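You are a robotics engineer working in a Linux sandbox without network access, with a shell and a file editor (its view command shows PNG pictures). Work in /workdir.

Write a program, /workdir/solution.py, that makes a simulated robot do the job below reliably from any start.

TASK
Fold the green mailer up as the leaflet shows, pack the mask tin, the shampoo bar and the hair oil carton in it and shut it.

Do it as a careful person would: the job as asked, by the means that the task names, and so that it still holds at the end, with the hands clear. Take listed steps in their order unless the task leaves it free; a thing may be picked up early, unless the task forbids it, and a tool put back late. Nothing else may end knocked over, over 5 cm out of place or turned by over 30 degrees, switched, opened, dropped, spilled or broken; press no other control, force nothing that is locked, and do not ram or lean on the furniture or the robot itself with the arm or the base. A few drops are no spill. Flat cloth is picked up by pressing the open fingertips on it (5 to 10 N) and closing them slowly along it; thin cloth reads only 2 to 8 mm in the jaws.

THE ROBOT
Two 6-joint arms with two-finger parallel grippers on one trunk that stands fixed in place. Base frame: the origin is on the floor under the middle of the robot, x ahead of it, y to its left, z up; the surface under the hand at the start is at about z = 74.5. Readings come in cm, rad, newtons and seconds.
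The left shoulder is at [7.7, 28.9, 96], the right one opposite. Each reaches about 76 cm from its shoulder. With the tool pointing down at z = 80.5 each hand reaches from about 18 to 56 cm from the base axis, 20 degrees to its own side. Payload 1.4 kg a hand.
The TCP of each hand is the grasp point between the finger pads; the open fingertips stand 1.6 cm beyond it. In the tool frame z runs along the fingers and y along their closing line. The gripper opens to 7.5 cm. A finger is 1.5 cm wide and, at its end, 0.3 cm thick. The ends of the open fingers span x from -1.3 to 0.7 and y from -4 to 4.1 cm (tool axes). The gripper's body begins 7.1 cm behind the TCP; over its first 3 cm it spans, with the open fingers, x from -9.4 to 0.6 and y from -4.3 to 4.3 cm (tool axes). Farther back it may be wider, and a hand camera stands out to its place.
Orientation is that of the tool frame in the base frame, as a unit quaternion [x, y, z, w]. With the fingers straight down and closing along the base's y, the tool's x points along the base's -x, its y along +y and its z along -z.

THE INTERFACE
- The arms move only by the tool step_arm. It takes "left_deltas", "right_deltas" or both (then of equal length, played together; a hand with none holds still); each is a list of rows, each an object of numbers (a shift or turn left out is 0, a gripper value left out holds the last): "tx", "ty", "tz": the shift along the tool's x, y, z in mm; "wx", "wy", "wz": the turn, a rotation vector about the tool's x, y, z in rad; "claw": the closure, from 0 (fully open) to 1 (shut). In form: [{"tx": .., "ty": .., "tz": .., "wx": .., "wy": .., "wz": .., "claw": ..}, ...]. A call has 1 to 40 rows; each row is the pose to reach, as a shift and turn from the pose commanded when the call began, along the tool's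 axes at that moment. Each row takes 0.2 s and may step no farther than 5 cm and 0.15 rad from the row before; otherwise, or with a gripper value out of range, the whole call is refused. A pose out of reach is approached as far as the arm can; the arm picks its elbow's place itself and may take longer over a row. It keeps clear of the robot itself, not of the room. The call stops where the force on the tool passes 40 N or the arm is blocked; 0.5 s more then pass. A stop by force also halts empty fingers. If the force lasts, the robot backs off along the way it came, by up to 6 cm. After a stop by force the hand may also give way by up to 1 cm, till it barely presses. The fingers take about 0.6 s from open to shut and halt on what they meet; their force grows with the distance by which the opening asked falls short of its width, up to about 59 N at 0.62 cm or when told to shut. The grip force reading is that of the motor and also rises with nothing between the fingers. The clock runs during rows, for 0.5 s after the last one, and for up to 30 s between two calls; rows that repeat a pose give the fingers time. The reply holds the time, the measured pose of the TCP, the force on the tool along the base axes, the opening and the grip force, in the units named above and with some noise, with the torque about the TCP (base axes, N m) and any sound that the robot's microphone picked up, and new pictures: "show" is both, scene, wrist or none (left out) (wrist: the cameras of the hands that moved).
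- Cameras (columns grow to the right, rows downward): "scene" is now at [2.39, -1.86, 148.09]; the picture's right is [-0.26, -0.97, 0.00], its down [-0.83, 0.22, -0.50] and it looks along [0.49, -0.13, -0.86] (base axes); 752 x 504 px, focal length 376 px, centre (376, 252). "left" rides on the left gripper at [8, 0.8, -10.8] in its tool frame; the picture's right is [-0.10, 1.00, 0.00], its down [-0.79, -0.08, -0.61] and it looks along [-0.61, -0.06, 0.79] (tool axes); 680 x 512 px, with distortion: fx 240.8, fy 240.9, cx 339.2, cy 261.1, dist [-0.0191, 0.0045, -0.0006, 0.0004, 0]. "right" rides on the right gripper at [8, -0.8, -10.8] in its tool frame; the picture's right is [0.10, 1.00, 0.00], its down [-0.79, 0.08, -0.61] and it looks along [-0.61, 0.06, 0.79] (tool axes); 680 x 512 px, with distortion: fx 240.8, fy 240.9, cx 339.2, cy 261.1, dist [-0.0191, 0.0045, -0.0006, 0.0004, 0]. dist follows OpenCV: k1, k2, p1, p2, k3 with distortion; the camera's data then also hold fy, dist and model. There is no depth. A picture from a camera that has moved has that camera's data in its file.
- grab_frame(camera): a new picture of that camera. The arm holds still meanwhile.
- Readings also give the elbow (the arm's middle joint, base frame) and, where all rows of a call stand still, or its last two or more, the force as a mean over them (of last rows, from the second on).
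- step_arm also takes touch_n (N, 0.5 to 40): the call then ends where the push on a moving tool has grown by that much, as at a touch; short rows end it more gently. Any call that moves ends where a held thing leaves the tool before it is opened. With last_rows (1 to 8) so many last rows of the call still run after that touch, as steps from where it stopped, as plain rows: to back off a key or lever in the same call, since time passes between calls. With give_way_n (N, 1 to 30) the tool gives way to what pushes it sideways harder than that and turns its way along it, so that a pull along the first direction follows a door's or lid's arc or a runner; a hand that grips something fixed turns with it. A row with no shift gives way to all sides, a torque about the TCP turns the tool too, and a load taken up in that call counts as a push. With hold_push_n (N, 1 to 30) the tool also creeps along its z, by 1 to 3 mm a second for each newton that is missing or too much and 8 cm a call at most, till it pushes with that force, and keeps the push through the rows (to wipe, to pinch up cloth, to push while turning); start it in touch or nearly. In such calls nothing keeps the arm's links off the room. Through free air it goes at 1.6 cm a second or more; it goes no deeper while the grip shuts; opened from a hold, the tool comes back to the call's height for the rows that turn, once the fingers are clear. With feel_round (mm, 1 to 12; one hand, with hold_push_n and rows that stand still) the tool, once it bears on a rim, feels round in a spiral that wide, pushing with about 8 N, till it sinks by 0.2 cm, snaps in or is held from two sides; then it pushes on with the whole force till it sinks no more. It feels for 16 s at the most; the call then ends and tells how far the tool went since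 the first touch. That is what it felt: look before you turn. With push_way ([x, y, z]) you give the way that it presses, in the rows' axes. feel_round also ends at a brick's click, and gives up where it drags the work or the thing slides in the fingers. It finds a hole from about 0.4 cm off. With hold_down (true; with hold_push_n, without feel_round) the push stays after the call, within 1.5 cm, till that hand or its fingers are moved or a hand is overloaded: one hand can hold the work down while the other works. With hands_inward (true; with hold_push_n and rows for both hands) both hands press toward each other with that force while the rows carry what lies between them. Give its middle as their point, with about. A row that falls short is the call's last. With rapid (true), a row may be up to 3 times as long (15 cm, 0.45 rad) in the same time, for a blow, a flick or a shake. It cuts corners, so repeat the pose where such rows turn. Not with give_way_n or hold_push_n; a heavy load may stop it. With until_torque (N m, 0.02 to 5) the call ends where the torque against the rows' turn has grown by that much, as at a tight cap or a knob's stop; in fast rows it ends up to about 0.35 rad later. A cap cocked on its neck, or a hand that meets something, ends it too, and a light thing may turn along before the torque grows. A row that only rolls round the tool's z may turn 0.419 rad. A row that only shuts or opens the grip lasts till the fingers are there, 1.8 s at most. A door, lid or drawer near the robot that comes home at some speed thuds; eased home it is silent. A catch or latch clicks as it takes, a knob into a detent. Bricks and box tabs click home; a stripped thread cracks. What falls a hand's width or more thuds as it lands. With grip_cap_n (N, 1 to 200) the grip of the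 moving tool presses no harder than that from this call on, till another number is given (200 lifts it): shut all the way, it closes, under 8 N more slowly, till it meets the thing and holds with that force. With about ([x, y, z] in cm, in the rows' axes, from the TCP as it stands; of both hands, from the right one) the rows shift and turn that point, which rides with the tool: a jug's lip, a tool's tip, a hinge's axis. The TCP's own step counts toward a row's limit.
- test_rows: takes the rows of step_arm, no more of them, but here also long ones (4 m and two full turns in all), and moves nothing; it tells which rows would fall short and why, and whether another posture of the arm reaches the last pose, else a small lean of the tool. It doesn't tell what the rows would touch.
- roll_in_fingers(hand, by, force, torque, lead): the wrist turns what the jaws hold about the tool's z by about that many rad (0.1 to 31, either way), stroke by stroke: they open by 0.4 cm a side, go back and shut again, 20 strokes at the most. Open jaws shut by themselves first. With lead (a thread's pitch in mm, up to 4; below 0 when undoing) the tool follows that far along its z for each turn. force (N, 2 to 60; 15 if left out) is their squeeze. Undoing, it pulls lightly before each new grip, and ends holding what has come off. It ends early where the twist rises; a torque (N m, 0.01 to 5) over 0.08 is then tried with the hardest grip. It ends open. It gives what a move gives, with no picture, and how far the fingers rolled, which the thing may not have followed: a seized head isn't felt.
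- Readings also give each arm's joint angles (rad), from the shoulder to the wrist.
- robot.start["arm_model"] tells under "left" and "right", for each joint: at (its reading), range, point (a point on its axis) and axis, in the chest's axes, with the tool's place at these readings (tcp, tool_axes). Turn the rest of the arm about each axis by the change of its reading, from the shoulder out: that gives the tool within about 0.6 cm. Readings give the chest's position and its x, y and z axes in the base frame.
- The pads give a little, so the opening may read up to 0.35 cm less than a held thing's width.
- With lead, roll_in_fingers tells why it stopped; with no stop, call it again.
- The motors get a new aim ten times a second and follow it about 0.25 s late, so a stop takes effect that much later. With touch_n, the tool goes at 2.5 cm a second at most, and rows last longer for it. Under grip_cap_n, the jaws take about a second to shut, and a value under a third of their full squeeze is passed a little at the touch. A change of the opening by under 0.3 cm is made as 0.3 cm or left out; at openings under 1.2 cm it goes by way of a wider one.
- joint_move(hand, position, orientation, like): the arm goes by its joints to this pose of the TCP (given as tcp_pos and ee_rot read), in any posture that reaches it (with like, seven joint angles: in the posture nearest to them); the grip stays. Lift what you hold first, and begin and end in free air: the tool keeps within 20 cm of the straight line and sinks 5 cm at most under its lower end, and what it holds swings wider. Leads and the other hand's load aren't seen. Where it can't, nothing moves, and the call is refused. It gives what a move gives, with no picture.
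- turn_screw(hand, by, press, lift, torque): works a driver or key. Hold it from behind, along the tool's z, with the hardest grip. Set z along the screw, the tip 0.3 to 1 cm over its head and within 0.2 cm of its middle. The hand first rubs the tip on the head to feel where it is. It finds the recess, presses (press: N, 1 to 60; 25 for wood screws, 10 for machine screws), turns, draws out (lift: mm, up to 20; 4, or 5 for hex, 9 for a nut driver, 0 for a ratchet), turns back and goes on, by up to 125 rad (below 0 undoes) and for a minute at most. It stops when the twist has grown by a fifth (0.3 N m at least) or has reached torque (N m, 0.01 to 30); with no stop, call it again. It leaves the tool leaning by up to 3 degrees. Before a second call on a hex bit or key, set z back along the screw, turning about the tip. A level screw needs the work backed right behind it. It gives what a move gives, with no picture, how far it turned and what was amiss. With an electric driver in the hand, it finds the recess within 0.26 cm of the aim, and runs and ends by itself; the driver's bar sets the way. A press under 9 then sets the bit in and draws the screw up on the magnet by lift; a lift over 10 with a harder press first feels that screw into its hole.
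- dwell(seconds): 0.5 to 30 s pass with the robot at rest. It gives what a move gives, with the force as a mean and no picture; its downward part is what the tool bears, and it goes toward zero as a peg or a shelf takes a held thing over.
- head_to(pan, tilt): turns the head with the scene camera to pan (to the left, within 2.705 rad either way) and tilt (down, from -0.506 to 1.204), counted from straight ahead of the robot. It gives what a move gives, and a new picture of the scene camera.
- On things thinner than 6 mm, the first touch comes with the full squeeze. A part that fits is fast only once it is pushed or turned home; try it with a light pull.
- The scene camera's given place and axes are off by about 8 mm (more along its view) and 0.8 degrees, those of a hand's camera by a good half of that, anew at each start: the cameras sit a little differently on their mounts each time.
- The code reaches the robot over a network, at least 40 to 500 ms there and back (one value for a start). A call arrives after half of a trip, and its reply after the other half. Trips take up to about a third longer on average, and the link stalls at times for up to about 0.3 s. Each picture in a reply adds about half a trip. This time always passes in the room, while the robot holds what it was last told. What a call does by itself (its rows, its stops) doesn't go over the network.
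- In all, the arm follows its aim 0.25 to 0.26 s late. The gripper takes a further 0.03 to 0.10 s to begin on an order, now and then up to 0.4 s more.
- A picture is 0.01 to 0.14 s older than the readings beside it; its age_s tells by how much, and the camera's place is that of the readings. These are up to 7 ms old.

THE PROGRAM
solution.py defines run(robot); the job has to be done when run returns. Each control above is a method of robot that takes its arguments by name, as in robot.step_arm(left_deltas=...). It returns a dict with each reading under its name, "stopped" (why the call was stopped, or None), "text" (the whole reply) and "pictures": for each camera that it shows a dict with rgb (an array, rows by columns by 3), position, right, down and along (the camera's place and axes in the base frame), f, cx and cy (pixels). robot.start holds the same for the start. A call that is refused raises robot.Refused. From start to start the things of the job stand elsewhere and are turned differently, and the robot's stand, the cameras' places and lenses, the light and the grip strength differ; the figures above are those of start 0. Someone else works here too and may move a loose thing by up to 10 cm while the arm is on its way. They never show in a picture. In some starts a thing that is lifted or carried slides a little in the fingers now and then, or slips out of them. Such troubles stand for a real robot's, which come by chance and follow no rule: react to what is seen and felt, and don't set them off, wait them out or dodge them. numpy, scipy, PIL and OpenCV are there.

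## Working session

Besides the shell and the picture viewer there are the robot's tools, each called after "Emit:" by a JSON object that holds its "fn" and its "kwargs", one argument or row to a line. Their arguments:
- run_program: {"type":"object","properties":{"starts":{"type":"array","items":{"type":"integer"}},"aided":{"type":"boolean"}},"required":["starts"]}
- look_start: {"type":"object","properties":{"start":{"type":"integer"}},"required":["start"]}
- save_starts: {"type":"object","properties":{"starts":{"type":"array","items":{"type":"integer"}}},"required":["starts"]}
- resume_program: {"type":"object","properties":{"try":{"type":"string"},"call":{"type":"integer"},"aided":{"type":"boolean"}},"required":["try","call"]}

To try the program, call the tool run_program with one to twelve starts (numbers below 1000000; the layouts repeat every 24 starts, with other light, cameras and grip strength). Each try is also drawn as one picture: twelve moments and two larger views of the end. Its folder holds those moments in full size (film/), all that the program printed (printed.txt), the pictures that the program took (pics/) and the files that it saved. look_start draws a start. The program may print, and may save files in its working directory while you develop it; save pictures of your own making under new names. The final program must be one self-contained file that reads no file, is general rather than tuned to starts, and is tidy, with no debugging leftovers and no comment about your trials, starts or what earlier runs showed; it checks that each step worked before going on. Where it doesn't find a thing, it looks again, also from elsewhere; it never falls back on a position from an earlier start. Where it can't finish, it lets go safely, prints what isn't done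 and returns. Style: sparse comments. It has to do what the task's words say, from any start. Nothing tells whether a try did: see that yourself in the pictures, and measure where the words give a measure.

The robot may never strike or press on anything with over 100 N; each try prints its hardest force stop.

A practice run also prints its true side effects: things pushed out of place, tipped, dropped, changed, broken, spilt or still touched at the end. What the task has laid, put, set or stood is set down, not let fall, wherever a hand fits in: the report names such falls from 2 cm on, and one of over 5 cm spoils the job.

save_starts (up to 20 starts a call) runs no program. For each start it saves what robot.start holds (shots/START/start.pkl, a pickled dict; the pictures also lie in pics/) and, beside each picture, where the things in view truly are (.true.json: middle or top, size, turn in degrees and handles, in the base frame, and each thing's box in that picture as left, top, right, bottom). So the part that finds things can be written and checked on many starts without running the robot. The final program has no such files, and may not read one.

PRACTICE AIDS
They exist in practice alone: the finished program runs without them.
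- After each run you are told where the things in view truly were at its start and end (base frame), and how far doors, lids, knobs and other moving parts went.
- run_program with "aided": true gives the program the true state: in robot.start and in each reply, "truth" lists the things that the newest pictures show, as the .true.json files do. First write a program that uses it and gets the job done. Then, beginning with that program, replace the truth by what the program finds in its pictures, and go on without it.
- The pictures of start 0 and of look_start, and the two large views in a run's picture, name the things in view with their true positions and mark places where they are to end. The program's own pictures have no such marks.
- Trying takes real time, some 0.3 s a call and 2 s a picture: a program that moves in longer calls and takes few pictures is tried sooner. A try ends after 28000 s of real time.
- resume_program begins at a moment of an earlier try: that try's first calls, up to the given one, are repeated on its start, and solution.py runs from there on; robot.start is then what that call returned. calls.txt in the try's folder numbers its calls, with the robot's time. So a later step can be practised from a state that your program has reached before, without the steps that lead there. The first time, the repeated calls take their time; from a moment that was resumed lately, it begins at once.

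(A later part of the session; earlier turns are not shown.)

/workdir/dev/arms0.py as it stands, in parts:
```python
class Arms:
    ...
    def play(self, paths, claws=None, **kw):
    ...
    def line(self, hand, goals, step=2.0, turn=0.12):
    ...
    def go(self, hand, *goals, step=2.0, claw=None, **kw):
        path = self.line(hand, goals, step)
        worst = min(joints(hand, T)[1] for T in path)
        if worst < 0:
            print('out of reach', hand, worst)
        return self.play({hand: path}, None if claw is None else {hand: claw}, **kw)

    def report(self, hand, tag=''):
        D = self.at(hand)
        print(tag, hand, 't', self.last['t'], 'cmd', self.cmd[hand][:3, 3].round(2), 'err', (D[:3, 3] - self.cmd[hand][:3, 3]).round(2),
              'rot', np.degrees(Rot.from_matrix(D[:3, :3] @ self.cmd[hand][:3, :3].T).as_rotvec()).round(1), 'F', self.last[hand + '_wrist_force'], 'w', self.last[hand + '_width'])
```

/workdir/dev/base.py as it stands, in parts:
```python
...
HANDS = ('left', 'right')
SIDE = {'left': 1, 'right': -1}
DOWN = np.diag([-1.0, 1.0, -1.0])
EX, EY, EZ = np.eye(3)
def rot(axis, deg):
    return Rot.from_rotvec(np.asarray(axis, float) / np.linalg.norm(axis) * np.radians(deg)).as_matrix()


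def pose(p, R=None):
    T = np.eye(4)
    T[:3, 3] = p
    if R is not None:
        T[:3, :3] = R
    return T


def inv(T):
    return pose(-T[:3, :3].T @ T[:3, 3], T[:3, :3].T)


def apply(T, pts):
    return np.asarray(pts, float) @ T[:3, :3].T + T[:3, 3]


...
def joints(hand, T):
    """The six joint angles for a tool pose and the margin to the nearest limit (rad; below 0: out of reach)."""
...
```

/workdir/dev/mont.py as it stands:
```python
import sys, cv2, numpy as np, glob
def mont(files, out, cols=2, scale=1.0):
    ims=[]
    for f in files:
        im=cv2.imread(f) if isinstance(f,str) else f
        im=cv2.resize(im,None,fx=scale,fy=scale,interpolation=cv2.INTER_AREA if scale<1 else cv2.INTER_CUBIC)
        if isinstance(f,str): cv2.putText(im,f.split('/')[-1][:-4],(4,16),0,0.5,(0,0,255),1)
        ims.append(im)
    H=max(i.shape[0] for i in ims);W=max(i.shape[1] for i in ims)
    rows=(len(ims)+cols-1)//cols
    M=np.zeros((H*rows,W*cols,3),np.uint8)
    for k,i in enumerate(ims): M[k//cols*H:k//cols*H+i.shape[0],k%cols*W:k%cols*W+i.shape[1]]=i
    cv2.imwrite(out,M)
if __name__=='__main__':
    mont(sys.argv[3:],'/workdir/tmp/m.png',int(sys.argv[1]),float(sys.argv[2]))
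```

View /workdir/tmp/m.png

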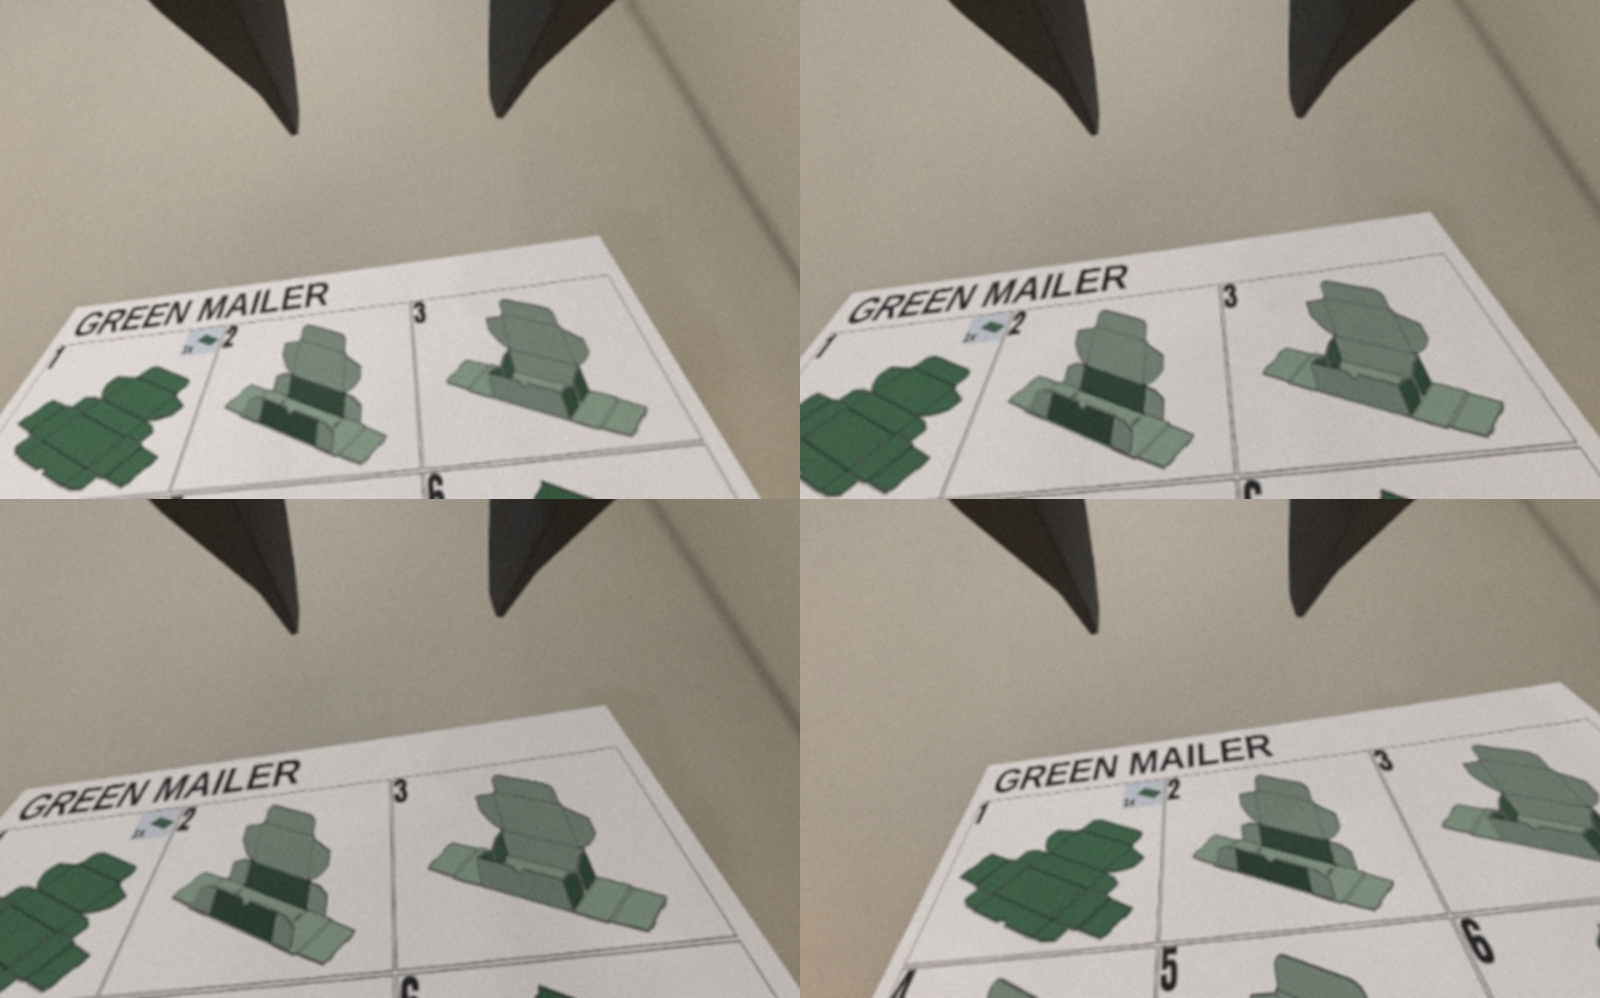

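View /workdir/tmp/m2.png

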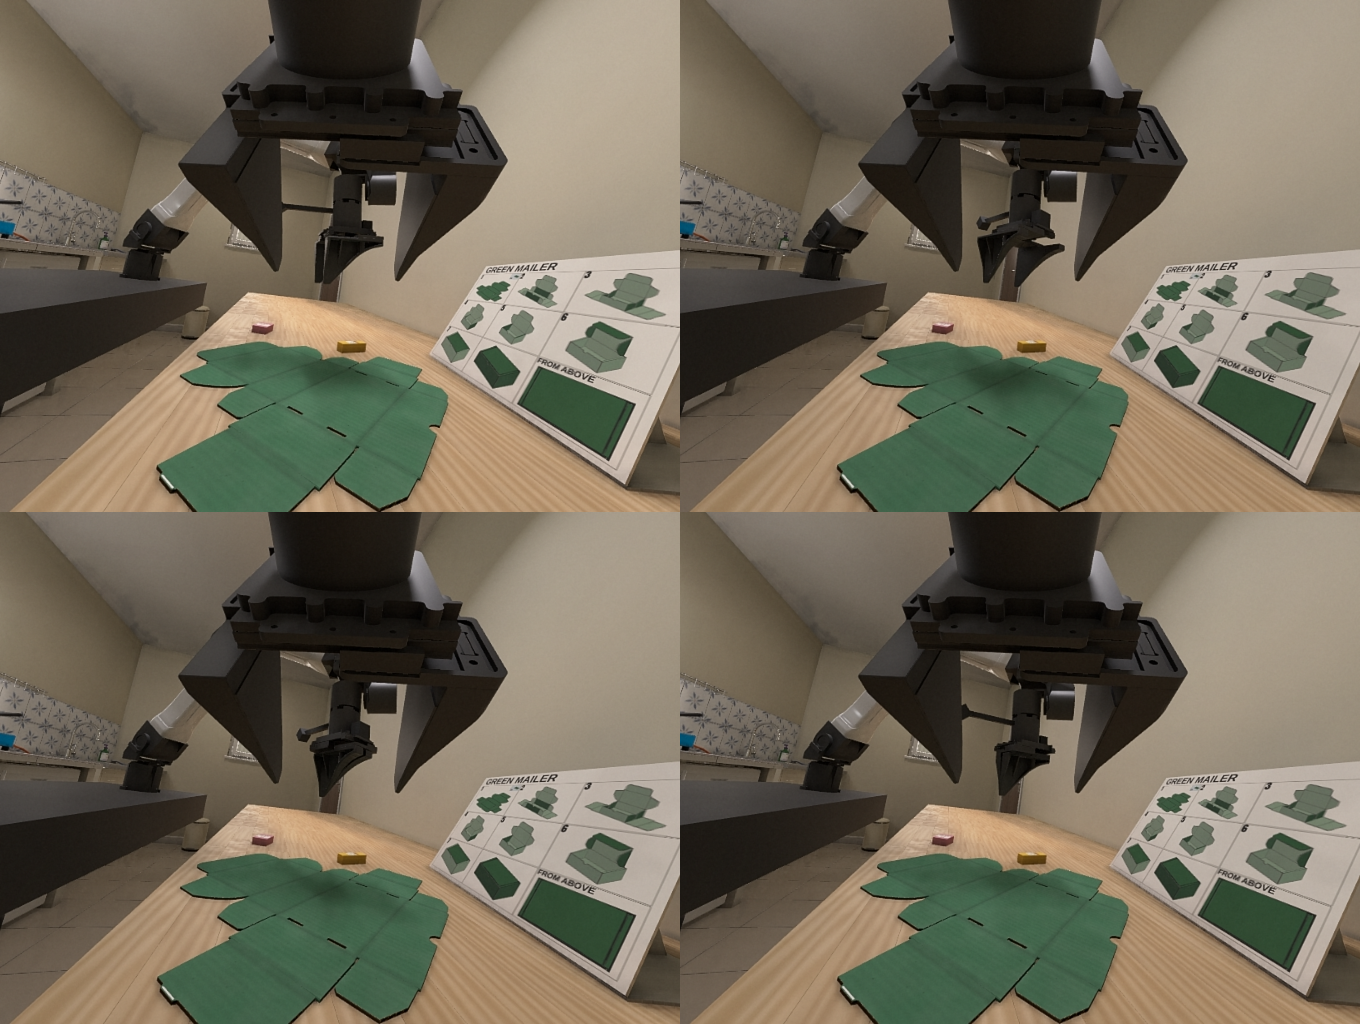

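```bash
cd /workdir; python3 - <<'E'
import cv2,glob,sys
sys.path.insert(0,'dev'); from mont import mont
a=cv2.rotate(cv2.imread('runs/005_start1/pics/013_left.png'),cv2.ROTATE_180)[300:512,110:560]
b=cv2.rotate(cv2.imread('runs/004_start1/pics/008_left.png'),cv2.ROTATE_180)[170:360,110:560]
mont([a,b],'tmp/m.png',1,2.8)
E
```

```text
(no output)
```

View /workdir/tmp/m.png

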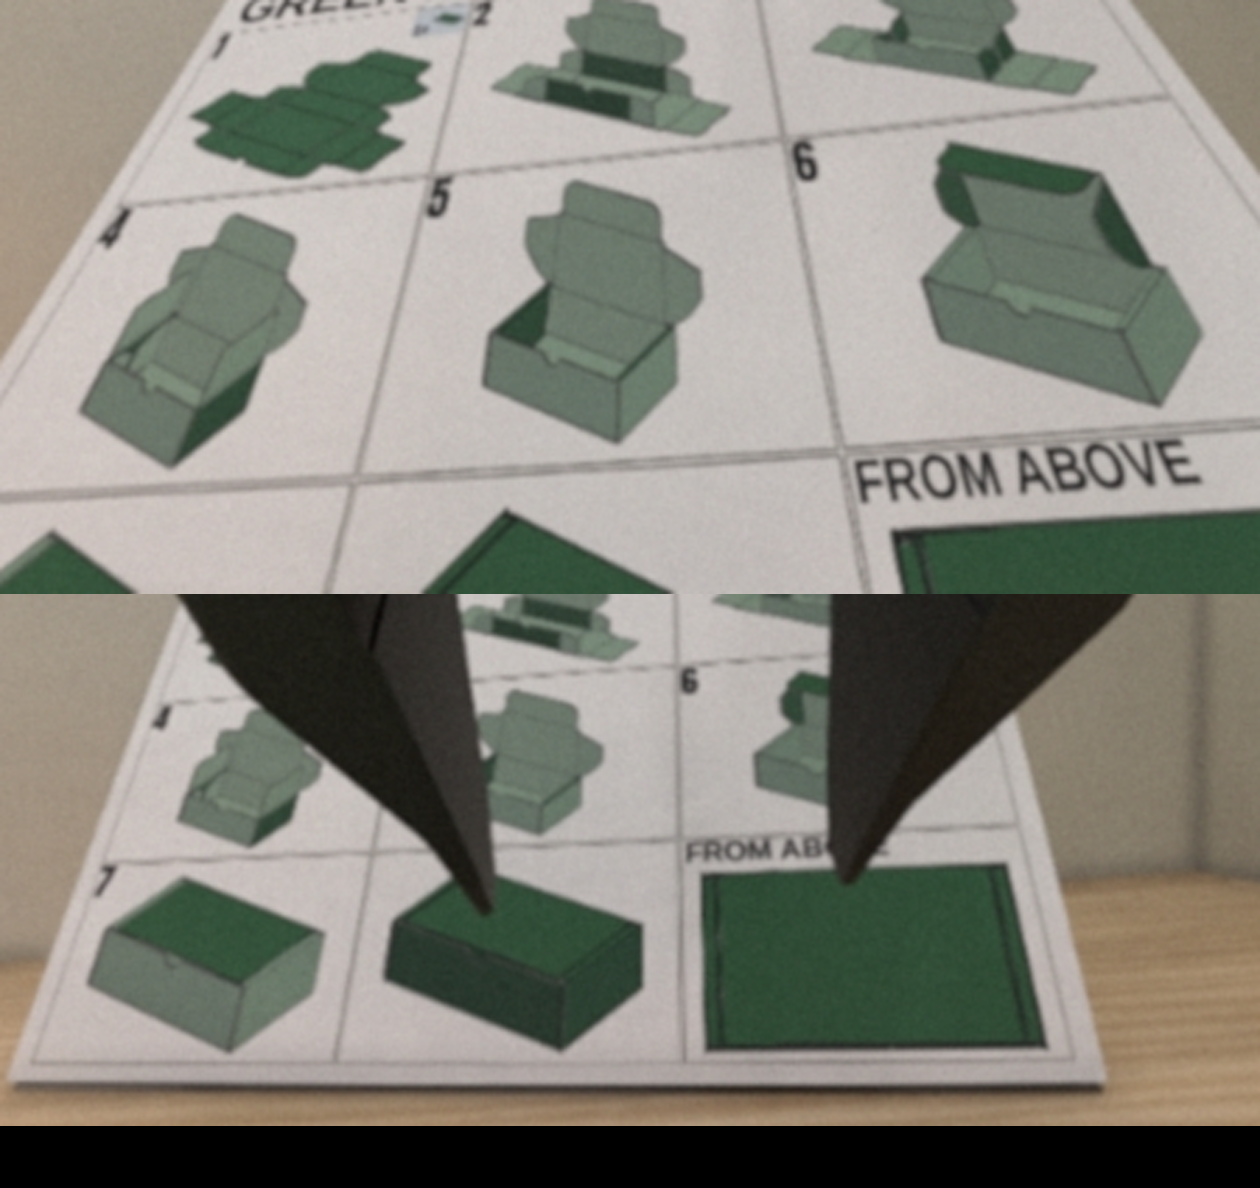

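```bash
cd /workdir
cat > dev/e1.py <<'E'
import pickle
def run(robot):
    A = Arms(robot)
    log = []
    def snap(h):
        r = robot.grab_frame(camera=h)
        log.append((h, A.last, r['pictures'][h]))
    rng = np.random.default_rng(0)
    m = [t for t in robot.start['truth'] if t['name'] == 'green mailer'][0]
    print(m)
    A.last = robot.head_to(pan=0, tilt=1.05)
    A.play({h: A.line(h, [pose([30, 38 * SIDE[h], 95], DOWN)]) for h in HANDS})
    log.append(('scene', A.last, robot.grab_frame(camera='scene')['pictures']['scene']))
    for h in HANDS:
        s = SIDE[h]
        n = 0
        while n < 22:
            T = pose([rng.uniform(32, 54), s * rng.uniform(-10, 22), rng.uniform(79, 90)], rot(EZ, -s * rng.uniform(-50, 120)) @ rot(EY, rng.uniform(-45, 15)) @ rot(EX, rng.uniform(-25, 25)) @ DOWN)
            if min(joints(h, P)[1] for P in A.line(h, [T])) < 0.08: continue
            A.go(h, T, claw=1); A.report(h); snap(h); n += 1
        A.go(h, pose([36, 20 * s, 92], DOWN), pose([30, 38 * s, 95], DOWN))
    pickle.dump(log, open('log.pkl', 'wb'))
E
cat dev/base.py dev/arms0.py dev/e1.py > solution.py
```

```text
(no output)
```

Emit:
{"fn": "run_program", "kwargs": {
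  "starts": [2],
  "aided": true
}}

```text
start 2: the program ran to its end; ended at 166 s after 93 calls; force stops 0; side effects: none; picture: runs/006_start2/film.png
truly, at the start (base frame, cm): green mailer middle [40.9, 1.0, 74.6], turned -97.0 degrees; mask tin middle [43.0, -30.6, 75.7], turned 51.0 degrees; green mailer inside top [41.3, 0.9, 74.8], turned -97.0 degrees; shampoo bar middle [54.7, 24.4, 75.5], turned -137.0 degrees; hair oil carton middle [68.3, 25.6, 75.6], turned 74.0 degrees; green mailer right front ear middle [30.9, -9.9, 74.6], turned to -0.0 degrees (shut 90.0, open 0.0); green mailer right outer wall middle [39.4, -11.9, 74.6], turned to -0.0 degrees (shut 90.0, open 0.0); green mailer right wall top middle [39.0, -15.4, 74.6], turned to 0.0 degrees (shut 90.0, open 0.0); green mailer right inner wall middle [38.6, -18.8, 74.6], turned to 0.0 degrees (shut 90.0, open 0.0); green mailer front wall middle [32.2, 2.0, 74.6], turned to 0.0 degrees (shut 90.0, open 0.0); green mailer right back ear middle [48.1, -11.9, 74.6], turned to 0.0 degrees (shut 90.0, open 0.0); green mailer back wall middle [49.6, 0.0, 74.6], turned to -0.0 degrees (shut 90.0, open 0.0); green mailer right lid wing middle [57.0, -12.0, 74.6], turned to 0.0 degrees (shut 90.0, open 0.0); green mailer left front ear middle [33.7, 13.9, 74.6], turned to -0.0 degrees (shut 90.0, open 0.0); green mailer left outer wall middle [42.4, 13.9, 74.6], turned to -0.0 degrees (shut 90.0, open 0.0); green mailer lid middle [58.2, -1.0, 74.6], turned to -0.0 degrees (shut 90.0, open 0.0)
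truly, at the end (base frame, cm): green mailer middle [40.9, 1.0, 74.6], turned -97.0 degrees; mask tin middle [43.0, -30.6, 75.7], turned 51.0 degrees; green mailer inside top [41.3, 0.9, 74.8], turned -97.0 degrees; shampoo bar middle [54.7, 24.4, 75.5], turned -137.0 degrees; hair oil carton middle [68.3, 25.6, 75.6], turned 74.0 degrees; green mailer right inner wall middle [38.6, -18.8, 74.6], turned to 0.0 degrees (shut 90.0, open 0.0); green mailer left inner wall middle [43.2, 20.8, 74.6], turned to 0.0 degrees (shut 90.0, open 0.0); green mailer left wall top middle [42.8, 17.4, 74.6], turned to 0.0 degrees (shut 90.0, open 0.0); green mailer left front ear middle [33.7, 13.9, 74.6], turned to -0.0 degrees (shut 90.0, open 0.0); green mailer right wall top middle [39.0, -15.4, 74.6], turned to 0.0 degrees (shut 90.0, open 0.0); green mailer left outer wall middle [42.4, 13.9, 74.6], turned to -0.0 degrees (shut 90.0, open 0.0); green mailer right outer wall middle [39.4, -11.9, 74.6], turned to -0.0 degrees (shut 90.0, open 0.0); green mailer right front ear middle [30.9, -9.9, 74.6], turned to -0.0 degrees (shut 90.0, open 0.0); green mailer right back ear middle [48.1, -11.9, 74.6], turned to 0.0 degrees (shut 90.0, open 0.0); green mailer left back ear middle [50.9, 11.9, 74.6], turned to 0.0 degrees (shut 90.0, open 0.0); green mailer front wall middle [32.2, 2.0, 74.6], turned to 0.0 degrees (shut 90.0, open 0.0)
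truly, parts that move: green mailer right front ear turns from 90 (shut) to 0 (open) degrees: -0 at the start, -0 to -0 on the way, -0 at the end; green mailer right outer wall turns from 90 (shut) to 0 (open) degrees: -0 at the start, -0 to -0 on the way, -0 at the end; green mailer right wall top turns from 90 (shut) to 0 (open) degrees: 0 at the start, 0 to 0 on the way, 0 at the end; green mailer right inner wall turns from 90 (shut) to 0 (open) degrees: 0 at the start, 0 to 0 on the way, 0 at the end; green mailer front wall turns from 90 (shut) to 0 (open) degrees: 0 at the start, 0 to 0 on the way, 0 at the end; green mailer right back ear turns from 90 (shut) to 0 (open) degrees: 0 at the start, 0 to 0 on the way, 0 at the end; green mailer back wall turns from 90 (shut) to 0 (open) degrees: -0 at the start, -0 to -0 on the way, -0 at the end; green mailer right lid wing turns from 90 (shut) to 0 (open) degrees: 0 at the start, 0 to 0 on the way, 0 at the end
3 85.18] err [-0.03  0.01 -0.11] rot [ 0.3  0.  -0.2] F [2.1, -0.9, -3.1] w 0.0
 right t 90.4 cmd [43.52  7.15 89.8 ] err [ 0.24 -0.18  0.18] rot [ 0.2 -0.3 -0.4] F [4.2, 3.5, 0.2] w 0.0
 right t 94.1 cmd [44.71 -9.27 89.59] err [-0.08  0.18  0.05] rot [ 0.3 -0.5  0.6] F [-0.9, -0.9, -0.4] w 0.0
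 right t 98.4 cmd [35.9  -2.42 79.69] err [ 0.3  -0.06  0.3 ] rot [ 0.1  0.  -0.5] F [0.7, -0.5, 0.9] w 0.0
 right t 100.7 cmd [33.62  7.75 88.56] err [0.04 0.05 0.25] rot [0.5 0.2 0. ] F [-2.5, -7.5, -2.4] w 0.0
 right t 103.2 cmd [46.82 -0.18 86.82] err [ 0.11 -0.01  0.2 ] rot [ 0.1 -0.4 -0. ] F [-9.5, -5.3, -2.4] w 0.0
 right t 106.1 cmd [34.04 -8.52 81.17] err [ 0.26 -0.11 -0.14] rot [ 0.2  0.  -0.2] F [5.4, 2.3, -1.1] w 0.0
 right t 109.0 cmd [ 36.02 -20.82  87.81] err [-0.06  0.11 -0.38] rot [0.2 0.5 0.2] F [-0.9, 0.3, -0.5] w 0.0
 right t 111.9 cmd [ 46.41 -19.24  79.72] err [-0.06  0.07  0.13] rot [-0.4  0.2 -0.1] F [-2.4, -0.6, 0.6] w 0.0
 right t 114.1 cmd [41.32 -8.76 80.35] err [0.17 0.11 0.09] rot [ 0.6 -0.5 -0.1] F [4.2, 2.7, -0.8] w 0.0
 right t 118.5 cmd [ 43.71 -16.02  89.97] err [-0.02  0.07 -0.23] rot [-0.2  0.5  0.1] F [-0.1, -0.4, -0.1] w 0.0
 right t 121.0 cmd [ 36.19 -17.61  85.21] err [ 0.05 -0.07  0.15] rot [ 0.5 -0.3 -0.4] F [-5.0, -4.1, -0.6] w 0.0
 right t 124.2 cmd [47.32 -0.5  80.93] err [ 0.1  -0.22  0.27] rot [ 0.1 -0.3 -0.4] F [5.0, 4.6, -0.3] w 0.0
 right t 128.0 cmd [52.76  3.62 84.63] err [ 0.15 -0.06  0.23] rot [ 0.2 -0.1  0. ] F [-6.6, -9.4, 0.5] w 0.0
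 right t 131.6 cmd [49.36 -7.82 81.45] err [0.14 0.01 0.24] rot [ 0.1 -0.2 -0. ] F [3.6, 1.9, 0.1] w 0.0
 right t 135.1 cmd [ 47.77 -10.67  85.72] err [ 0.04 -0.14  0.18] rot [ 0.4 -0.4  0.2] F [-1.6, -1.3, -0.4] w 0.0
 right t 137.4 cmd [ 40.67 -21.74  89.16] err [ 0.08  0.01 -0.21] rot [-0.1  0.1 -0. ] F [3.5, 1.3, 0.5] w 0.0
 right t 141.9 cmd [35.   -0.   86.88] err [-0.   -0.16  0.14] rot [ 0.1 -0.3 -0.4] F [-1.8, -2.0, -0.4] w 0.0
 right t 146.2 cmd [50.08 -8.72 84.24] err [-0.11  0.04  0.26] rot [ 0.3 -0.1  0.5] F [-2.6, -3.5, -0.6] w 0.0
 right t 150.0 cmd [ 37.11 -13.96  86.08] err [0.04 0.02 0.04] rot [ 0.1  0.1 -0.2] F [2.6, 0.8, -0.4] w 0.0
 right t 152.5 cmd [ 50.41 -14.24  86.6 ] err [-0.09  0.07  0.14] rot [ 0.4 -0.2 -0.1] F [-5.5, -3.4, -0.3] w 0.0
 right t 156.2 cmd [48.46  7.23 83.68] err [ 0.21 -0.09  0.37] rot [ 0.2 -0.4  0.2] F [1.4, 1.0, 1.4] w 0.0
 right t 159.8 cmd [ 53.63 -16.79  87.56] err [ 0.09  0.13 -0.31] rot [ 0.4  0.2 -0.1] F [4.0, 1.0, 0.0] w 0.0
```

```bash
cd /workdir; cat > dev/cam.py <<'E'

class View:
    """A picture with its camera: T takes camera axes (right, down, along) into the base frame."""

    def __init__(self, pic):
        self.rgb = np.asarray(pic['rgb'])
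        U, _, V = np.linalg.svd(np.column_stack([pic['right'], pic['down'], pic['along']]))
        self.T = pose(pic['position'], U @ V)
        self.f = np.array([pic['f'], pic.get('fy', pic['f'])])
        self.c = np.array([pic['cx'], pic['cy']])
        self.dist = np.array(pic.get('dist', np.zeros(5)), float)

    def pixels(self, P):
        z = np.maximum(P[..., 2], 1e-3)
        x, y = np.clip(P[..., 0] / z, -2.5, 2.5), np.clip(P[..., 1] / z, -2.5, 2.5)
        k1, k2, p1, p2, k3 = self.dist
        r2 = x * x + y * y
        g = 1 + r2 * (k1 + r2 * (k2 + r2 * k3))
        return np.stack([x * g + 2 * p1 * x * y + p2 * (r2 + 2 * x * x),
                         y * g + p1 * (r2 + 2 * y * y) + 2 * p2 * x * y], -1) * self.f + self.c

    def project(self, pts, T=None):
        return self.pixels(apply(inv(self.T if T is None else T), pts))

    def rays(self, uv):
        K = np.array([[self.f[0], 0, self.c[0]], [0, self.f[1], self.c[1]], [0, 0, 1]])
        xy = cv2.undistortPoints(np.asarray(uv, float).reshape(-1, 1, 2), K, self.dist).reshape(-1, 2)
        return np.c_[xy, np.ones(len(xy))] @ self.T[:3, :3].T

    def on_level(self, uv, z):
        d = self.rays(uv)
        return self.T[:3, 3] + d * ((z - self.T[2, 3]) / d[:, 2:])
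E
cat > tmp/rect.py <<'E'
import sys,pickle; sys.path.insert(0,'dev')
exec(open('dev/base.py').read()); exec(open('dev/cam.py').read())
from mont import mont
log=pickle.load(open('runs/006_start2/log.pkl','rb'))
B=pose([40.9,1.0,74.8],rot(EZ,-96.7))
xs,ys=np.meshgrid(np.arange(-26,26,0.1),np.arange(31,-15,-0.1))
P=apply(B,np.stack([xs,ys,0*xs],-1))
ims=[]
for h,r,p in log[:12]:
    v=View(p); uv=v.project(P).astype(np.float32)
    ims.append(cv2.remap(v.rgb[...,::-1],uv[...,0],uv[...,1],cv2.INTER_LINEAR))
mont(ims,'tmp/m.png',4,0.7)
E
python3 tmp/rect.py
```

```text
(no output)
```

View /workdir/tmp/m.png

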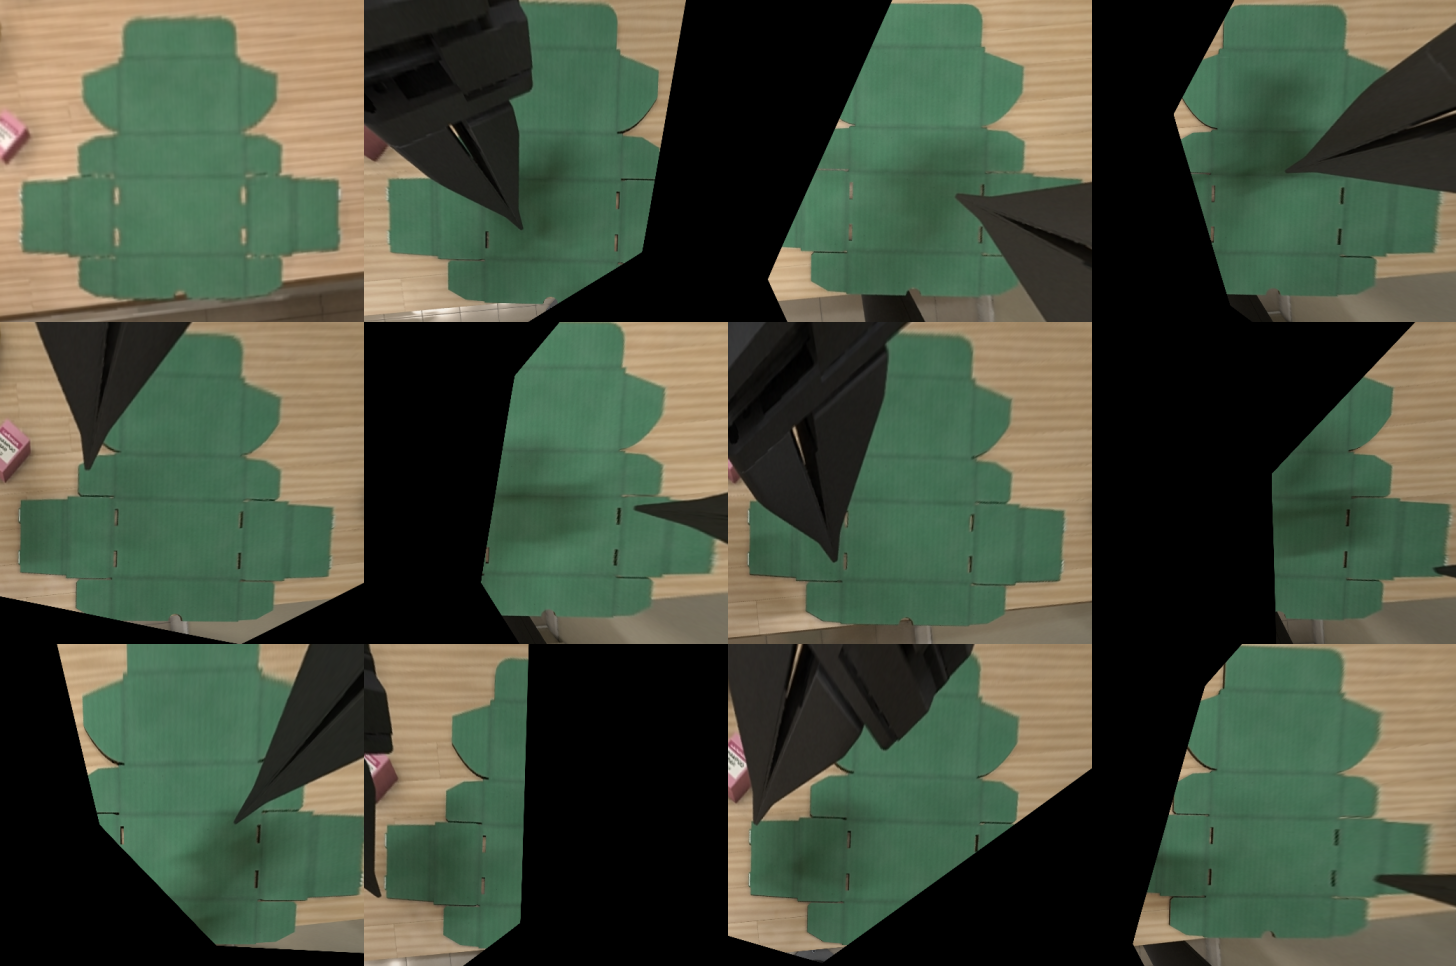

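```bash
cd /workdir; cat > dev/flatfit.py <<'E'
from scipy.ndimage import map_coordinates, gaussian_filter1d
HALF = [(0.9, -11.95), (9.5, -11.95), (9.5, -11.8), (12.5, -11.8), (14.5, -10.6), (14.5, -6.3), (14.0, -5.9), None, (14.5, -5.65), (16.1, -5.65), None, (16.9, -5.3),
        (23.0, -5.3), (23.0, 5.3), (16.9, 5.3), None, (16.1, 5.65), (14.5, 5.65), None, (14.0, 5.9), (14.5, 6.3), (14.5, 10.6), (12.5, 11.8), (10.5, 11.8), None,
        (10.3, 12.8), (12.0, 14.6), (13.0, 16.8), (13.3, 18.6), (13.3, 20.6), (8.7, 22.5), None, (8.2, 23.0), (8.2, 26.6), (7.6, 28.0), (6.2, 28.55), (0, 28.55)]

def outline(half, step=0.3):
    P, N = [], []
    for a, b in zip(half, half[1:]):
        if a is None or b is None: continue
        a, b = np.array(a), np.array(b); L = np.linalg.norm(b - a)
        if L < 0.45: continue
        n = int(np.ceil(L / step)); t = (np.arange(n) + .5) / n
        P += list(a + t[:, None] * (b - a)); N += [np.array([(b - a)[1], -(b - a)[0]]) / L] * n
    P, N = np.array(P), np.array(N)
    P, N = np.r_[P, P * [-1, 1]], np.r_[N, N * [-1, 1]]
    return np.c_[P, 0 * P[:, 0]], np.c_[N, 0 * N[:, 0]]

def fit_flat(v, CB, half=None, radii=(40, 25, 15, 8, 5, 3, 3)):
    """CB: box top plane -> camera"""
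    P, N = outline(half or HALF)
    im = v.rgb.astype(np.float32); g = im[..., 1] - im[..., 0]; lum = im.sum(2)
    gn = g / (lum + 30)
    for rad in radii:
        uv = v.pixels(apply(CB, P)); n = v.pixels(apply(CB, P + 0.05 * N)) - uv
        t = v.pixels(apply(CB, P + 0.05 * np.cross(EZ, N))) - uv
        t /= np.linalg.norm(t, axis=1, keepdims=True) + 1e-9
        n = n - t * (n * t).sum(1, keepdims=True); n /= np.linalg.norm(n, axis=1, keepdims=True) + 1e-9
        s = np.arange(-rad - 4, rad + 4.01, 0.5)
        Q = uv[:, None] + s[None, :, None] * n[:, None]
        smp = lambda I: map_coordinates(I, [Q[..., 1], Q[..., 0]], order=1, cval=np.nan)
        G, GN = smp(g), smp(gn)
        d = -gaussian_filter1d(np.nan_to_num(G), 1.5, axis=1, order=1)
        ok = np.zeros_like(d, bool); ok[:, 8:-8] = (GN[:, :-16] > 0.08) & (GN[:, 16:] < -0.03)
        d2 = np.where(ok, d * (1 - 0.5 * np.abs(s) / (rad + 4)), 0)
        k = d2.argmax(1); i = np.arange(len(k)); good = (d2[i, k] > 1.5) & (apply(CB, P)[:, 2] > 2)
        k = np.clip(k, 1, len(s) - 2)
        a, b, c = d[i, k - 1], d[i, k], d[i, k + 1]
        off = s[k] + 0.5 * np.clip(0.5 * (a - c) / (a - 2 * b + c - 1e-9), -1, 1)
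        tgt = uv + off[:, None] * n
        if good.sum() < 30: return None, 0, 9
        for it in range(4):
            f = lambda x: ((v.pixels(apply(pose(x[:3], Rot.from_rotvec(x[3:]).as_matrix()) @ CB, P[good])) - tgt[good]) * n[good]).sum(1)
            r = f(np.zeros(6)); J = np.array([(f(1e-4 * e) - r) / 1e-4 for e in np.eye(6)]).T
            w = 1 / (1 + (r / max(0.7, rad / 4)) ** 2)
            H = J.T @ (J * w[:, None]) + np.diag([1, 1, 1, 400, 400, 400]) * (rad / 3) ** 2
            x = -np.linalg.solve(H, J.T @ (w * r))
            CB = pose(x[:3], Rot.from_rotvec(x[3:]).as_matrix()) @ CB
    return CB, good.sum(), np.median(np.abs(r))
E
cat > tmp/rect.py <<'E'
import sys,pickle; sys.path.insert(0,'dev')
for f in ('base','cam','flatfit'): exec(open(f'dev/{f}.py').read())
from mont import mont
log=pickle.load(open('runs/006_start2/log.pkl','rb'))
B=pose([40.9,1.0,74.8],rot(EZ,-96.7))
xs,ys=np.meshgrid(np.arange(-2,25,1/40),np.arange(30,-13,-1/40))
acc=0;ws=0; out=[]
for h,r,p in log:
    v=View(p); CB,n,res=fit_flat(v,inv(v.T)@B)
    out.append((h,r,v.T,CB,n,res))
    if CB is None: continue
    if res>0.6 or n<200: print('poor',h,n,res); continue
    for sx in (1,-1):
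        Pc=apply(CB,np.stack([sx*xs,ys,0*xs],-1)); uv=v.pixels(Pc).astype(np.float32)
        im=cv2.remap(v.rgb[...,::-1],uv[...,0],uv[...,1],cv2.INTER_LINEAR).astype(np.float32)
        dark=cv2.morphologyEx((v.rgb[...,1].astype(int)-v.rgb.min(2)<14).astype(np.uint8),cv2.MORPH_OPEN,np.ones((9,9)))
        m=cv2.remap(1-cv2.dilate(dark,np.ones((9,9))),uv[...,0],uv[...,1],cv2.INTER_NEAREST)
        d=np.linalg.norm(Pc,axis=-1); w=m*(abs(inv(CB)[2,3])/d**2)**4
        acc=acc+im*w[...,None]; ws=ws+w
pickle.dump(out,open('tmp/fits.pkl','wb'))
I=(acc/(ws[...,None]+1e-20)).astype(np.uint8)
cv2.imwrite('tmp/templ.png',I)
for x in range(0,25,1): cv2.line(I,((x+2)*40,0),((x+2)*40,8),(255,0,0)); cv2.putText(I,str(x),((x+2)*40-6,22),0,.4,(255,0,0))
for y in range(-12,30,1):
    cv2.putText(I,str(y),(4,(30-y)*40+4),0,.4,(255,255,255))
    for x in range(0,25): cv2.circle(I,((x+2)*40,(30-y)*40),1,(255,255,255),-1)
for a,b in zip(HALF,HALF[1:]):
    if a and b: cv2.line(I,(int((a[0]+2)*40),int((30-a[1])*40)),(int((b[0]+2)*40),int((30-b[1])*40)),(0,0,255))
cv2.imwrite('tmp/m.png',I)
print([(o[4],round(o[5],2)) for o in out])
E
python3 tmp/rect.py | sed 's/np.[a-z]*64//g'
```

```text
poor left 367 0.6665169661141425
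poor left 191 0.42898539821216763
poor left 222 0.6043456268935696
poor left 255 0.8835049760897802
poor left 214 0.6514673219865519
poor left 382 0.6818236875852894
poor left 222 0.9063618862355203
poor left 318 0.728300761079413
poor left 331 0.6436487058844916
poor left 351 0.817903842052697
poor right 313 0.8979322715067439
poor right 153 0.5706295419378715
poor right 197 0.5955169818142605
poor right 346 0.6406955441143156
poor right 174 0.7827184556958762
poor right 177 0.5108859260312283
poor right 185 0.27065976545392284
poor right 309 0.8706411858120253
poor right 329 0.7415020503284299
[((536), (0.37)), ((224), (0.3)), ((268), (0.42)), ((221), (0.35)), ((367), (0.67)), ((204), (0.5)), ((396), (0.56)), ((191), (0.43)), ((262), (0.24)), ((222), (0.6)), ((255), (0.88)), ((334), (0.45)), ((214), (0.65)), ((382), (0.68)), ((222), (0.91)), ((355), (0.46)), ((318), (0.73)), ((337), (0.44)), ((331), (0.64)), ((320), (0.38)), ((286), (0.42)), ((351), (0.82)), ((413), (0.57)), ((252), (0.43)), ((313), (0.9)), ((225), (0.41)), ((313), (0.37)), ((267), (0.36)), ((153), (0.57)), ((197), (0.6)), ((346), (0.64)), ((174), (0.78)), ((311), (0.46)), ((177), (0.51)), ((225), (0.34)), ((210), (0.43)), ((287), (0.43)), ((226), (0.34)), ((309), (0.45)), ((221), (0.5)), ((185), (0.27)), ((345), (0.48)), ((309), (0.87)), ((267), (0.43)), ((329), (0.74))]
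```

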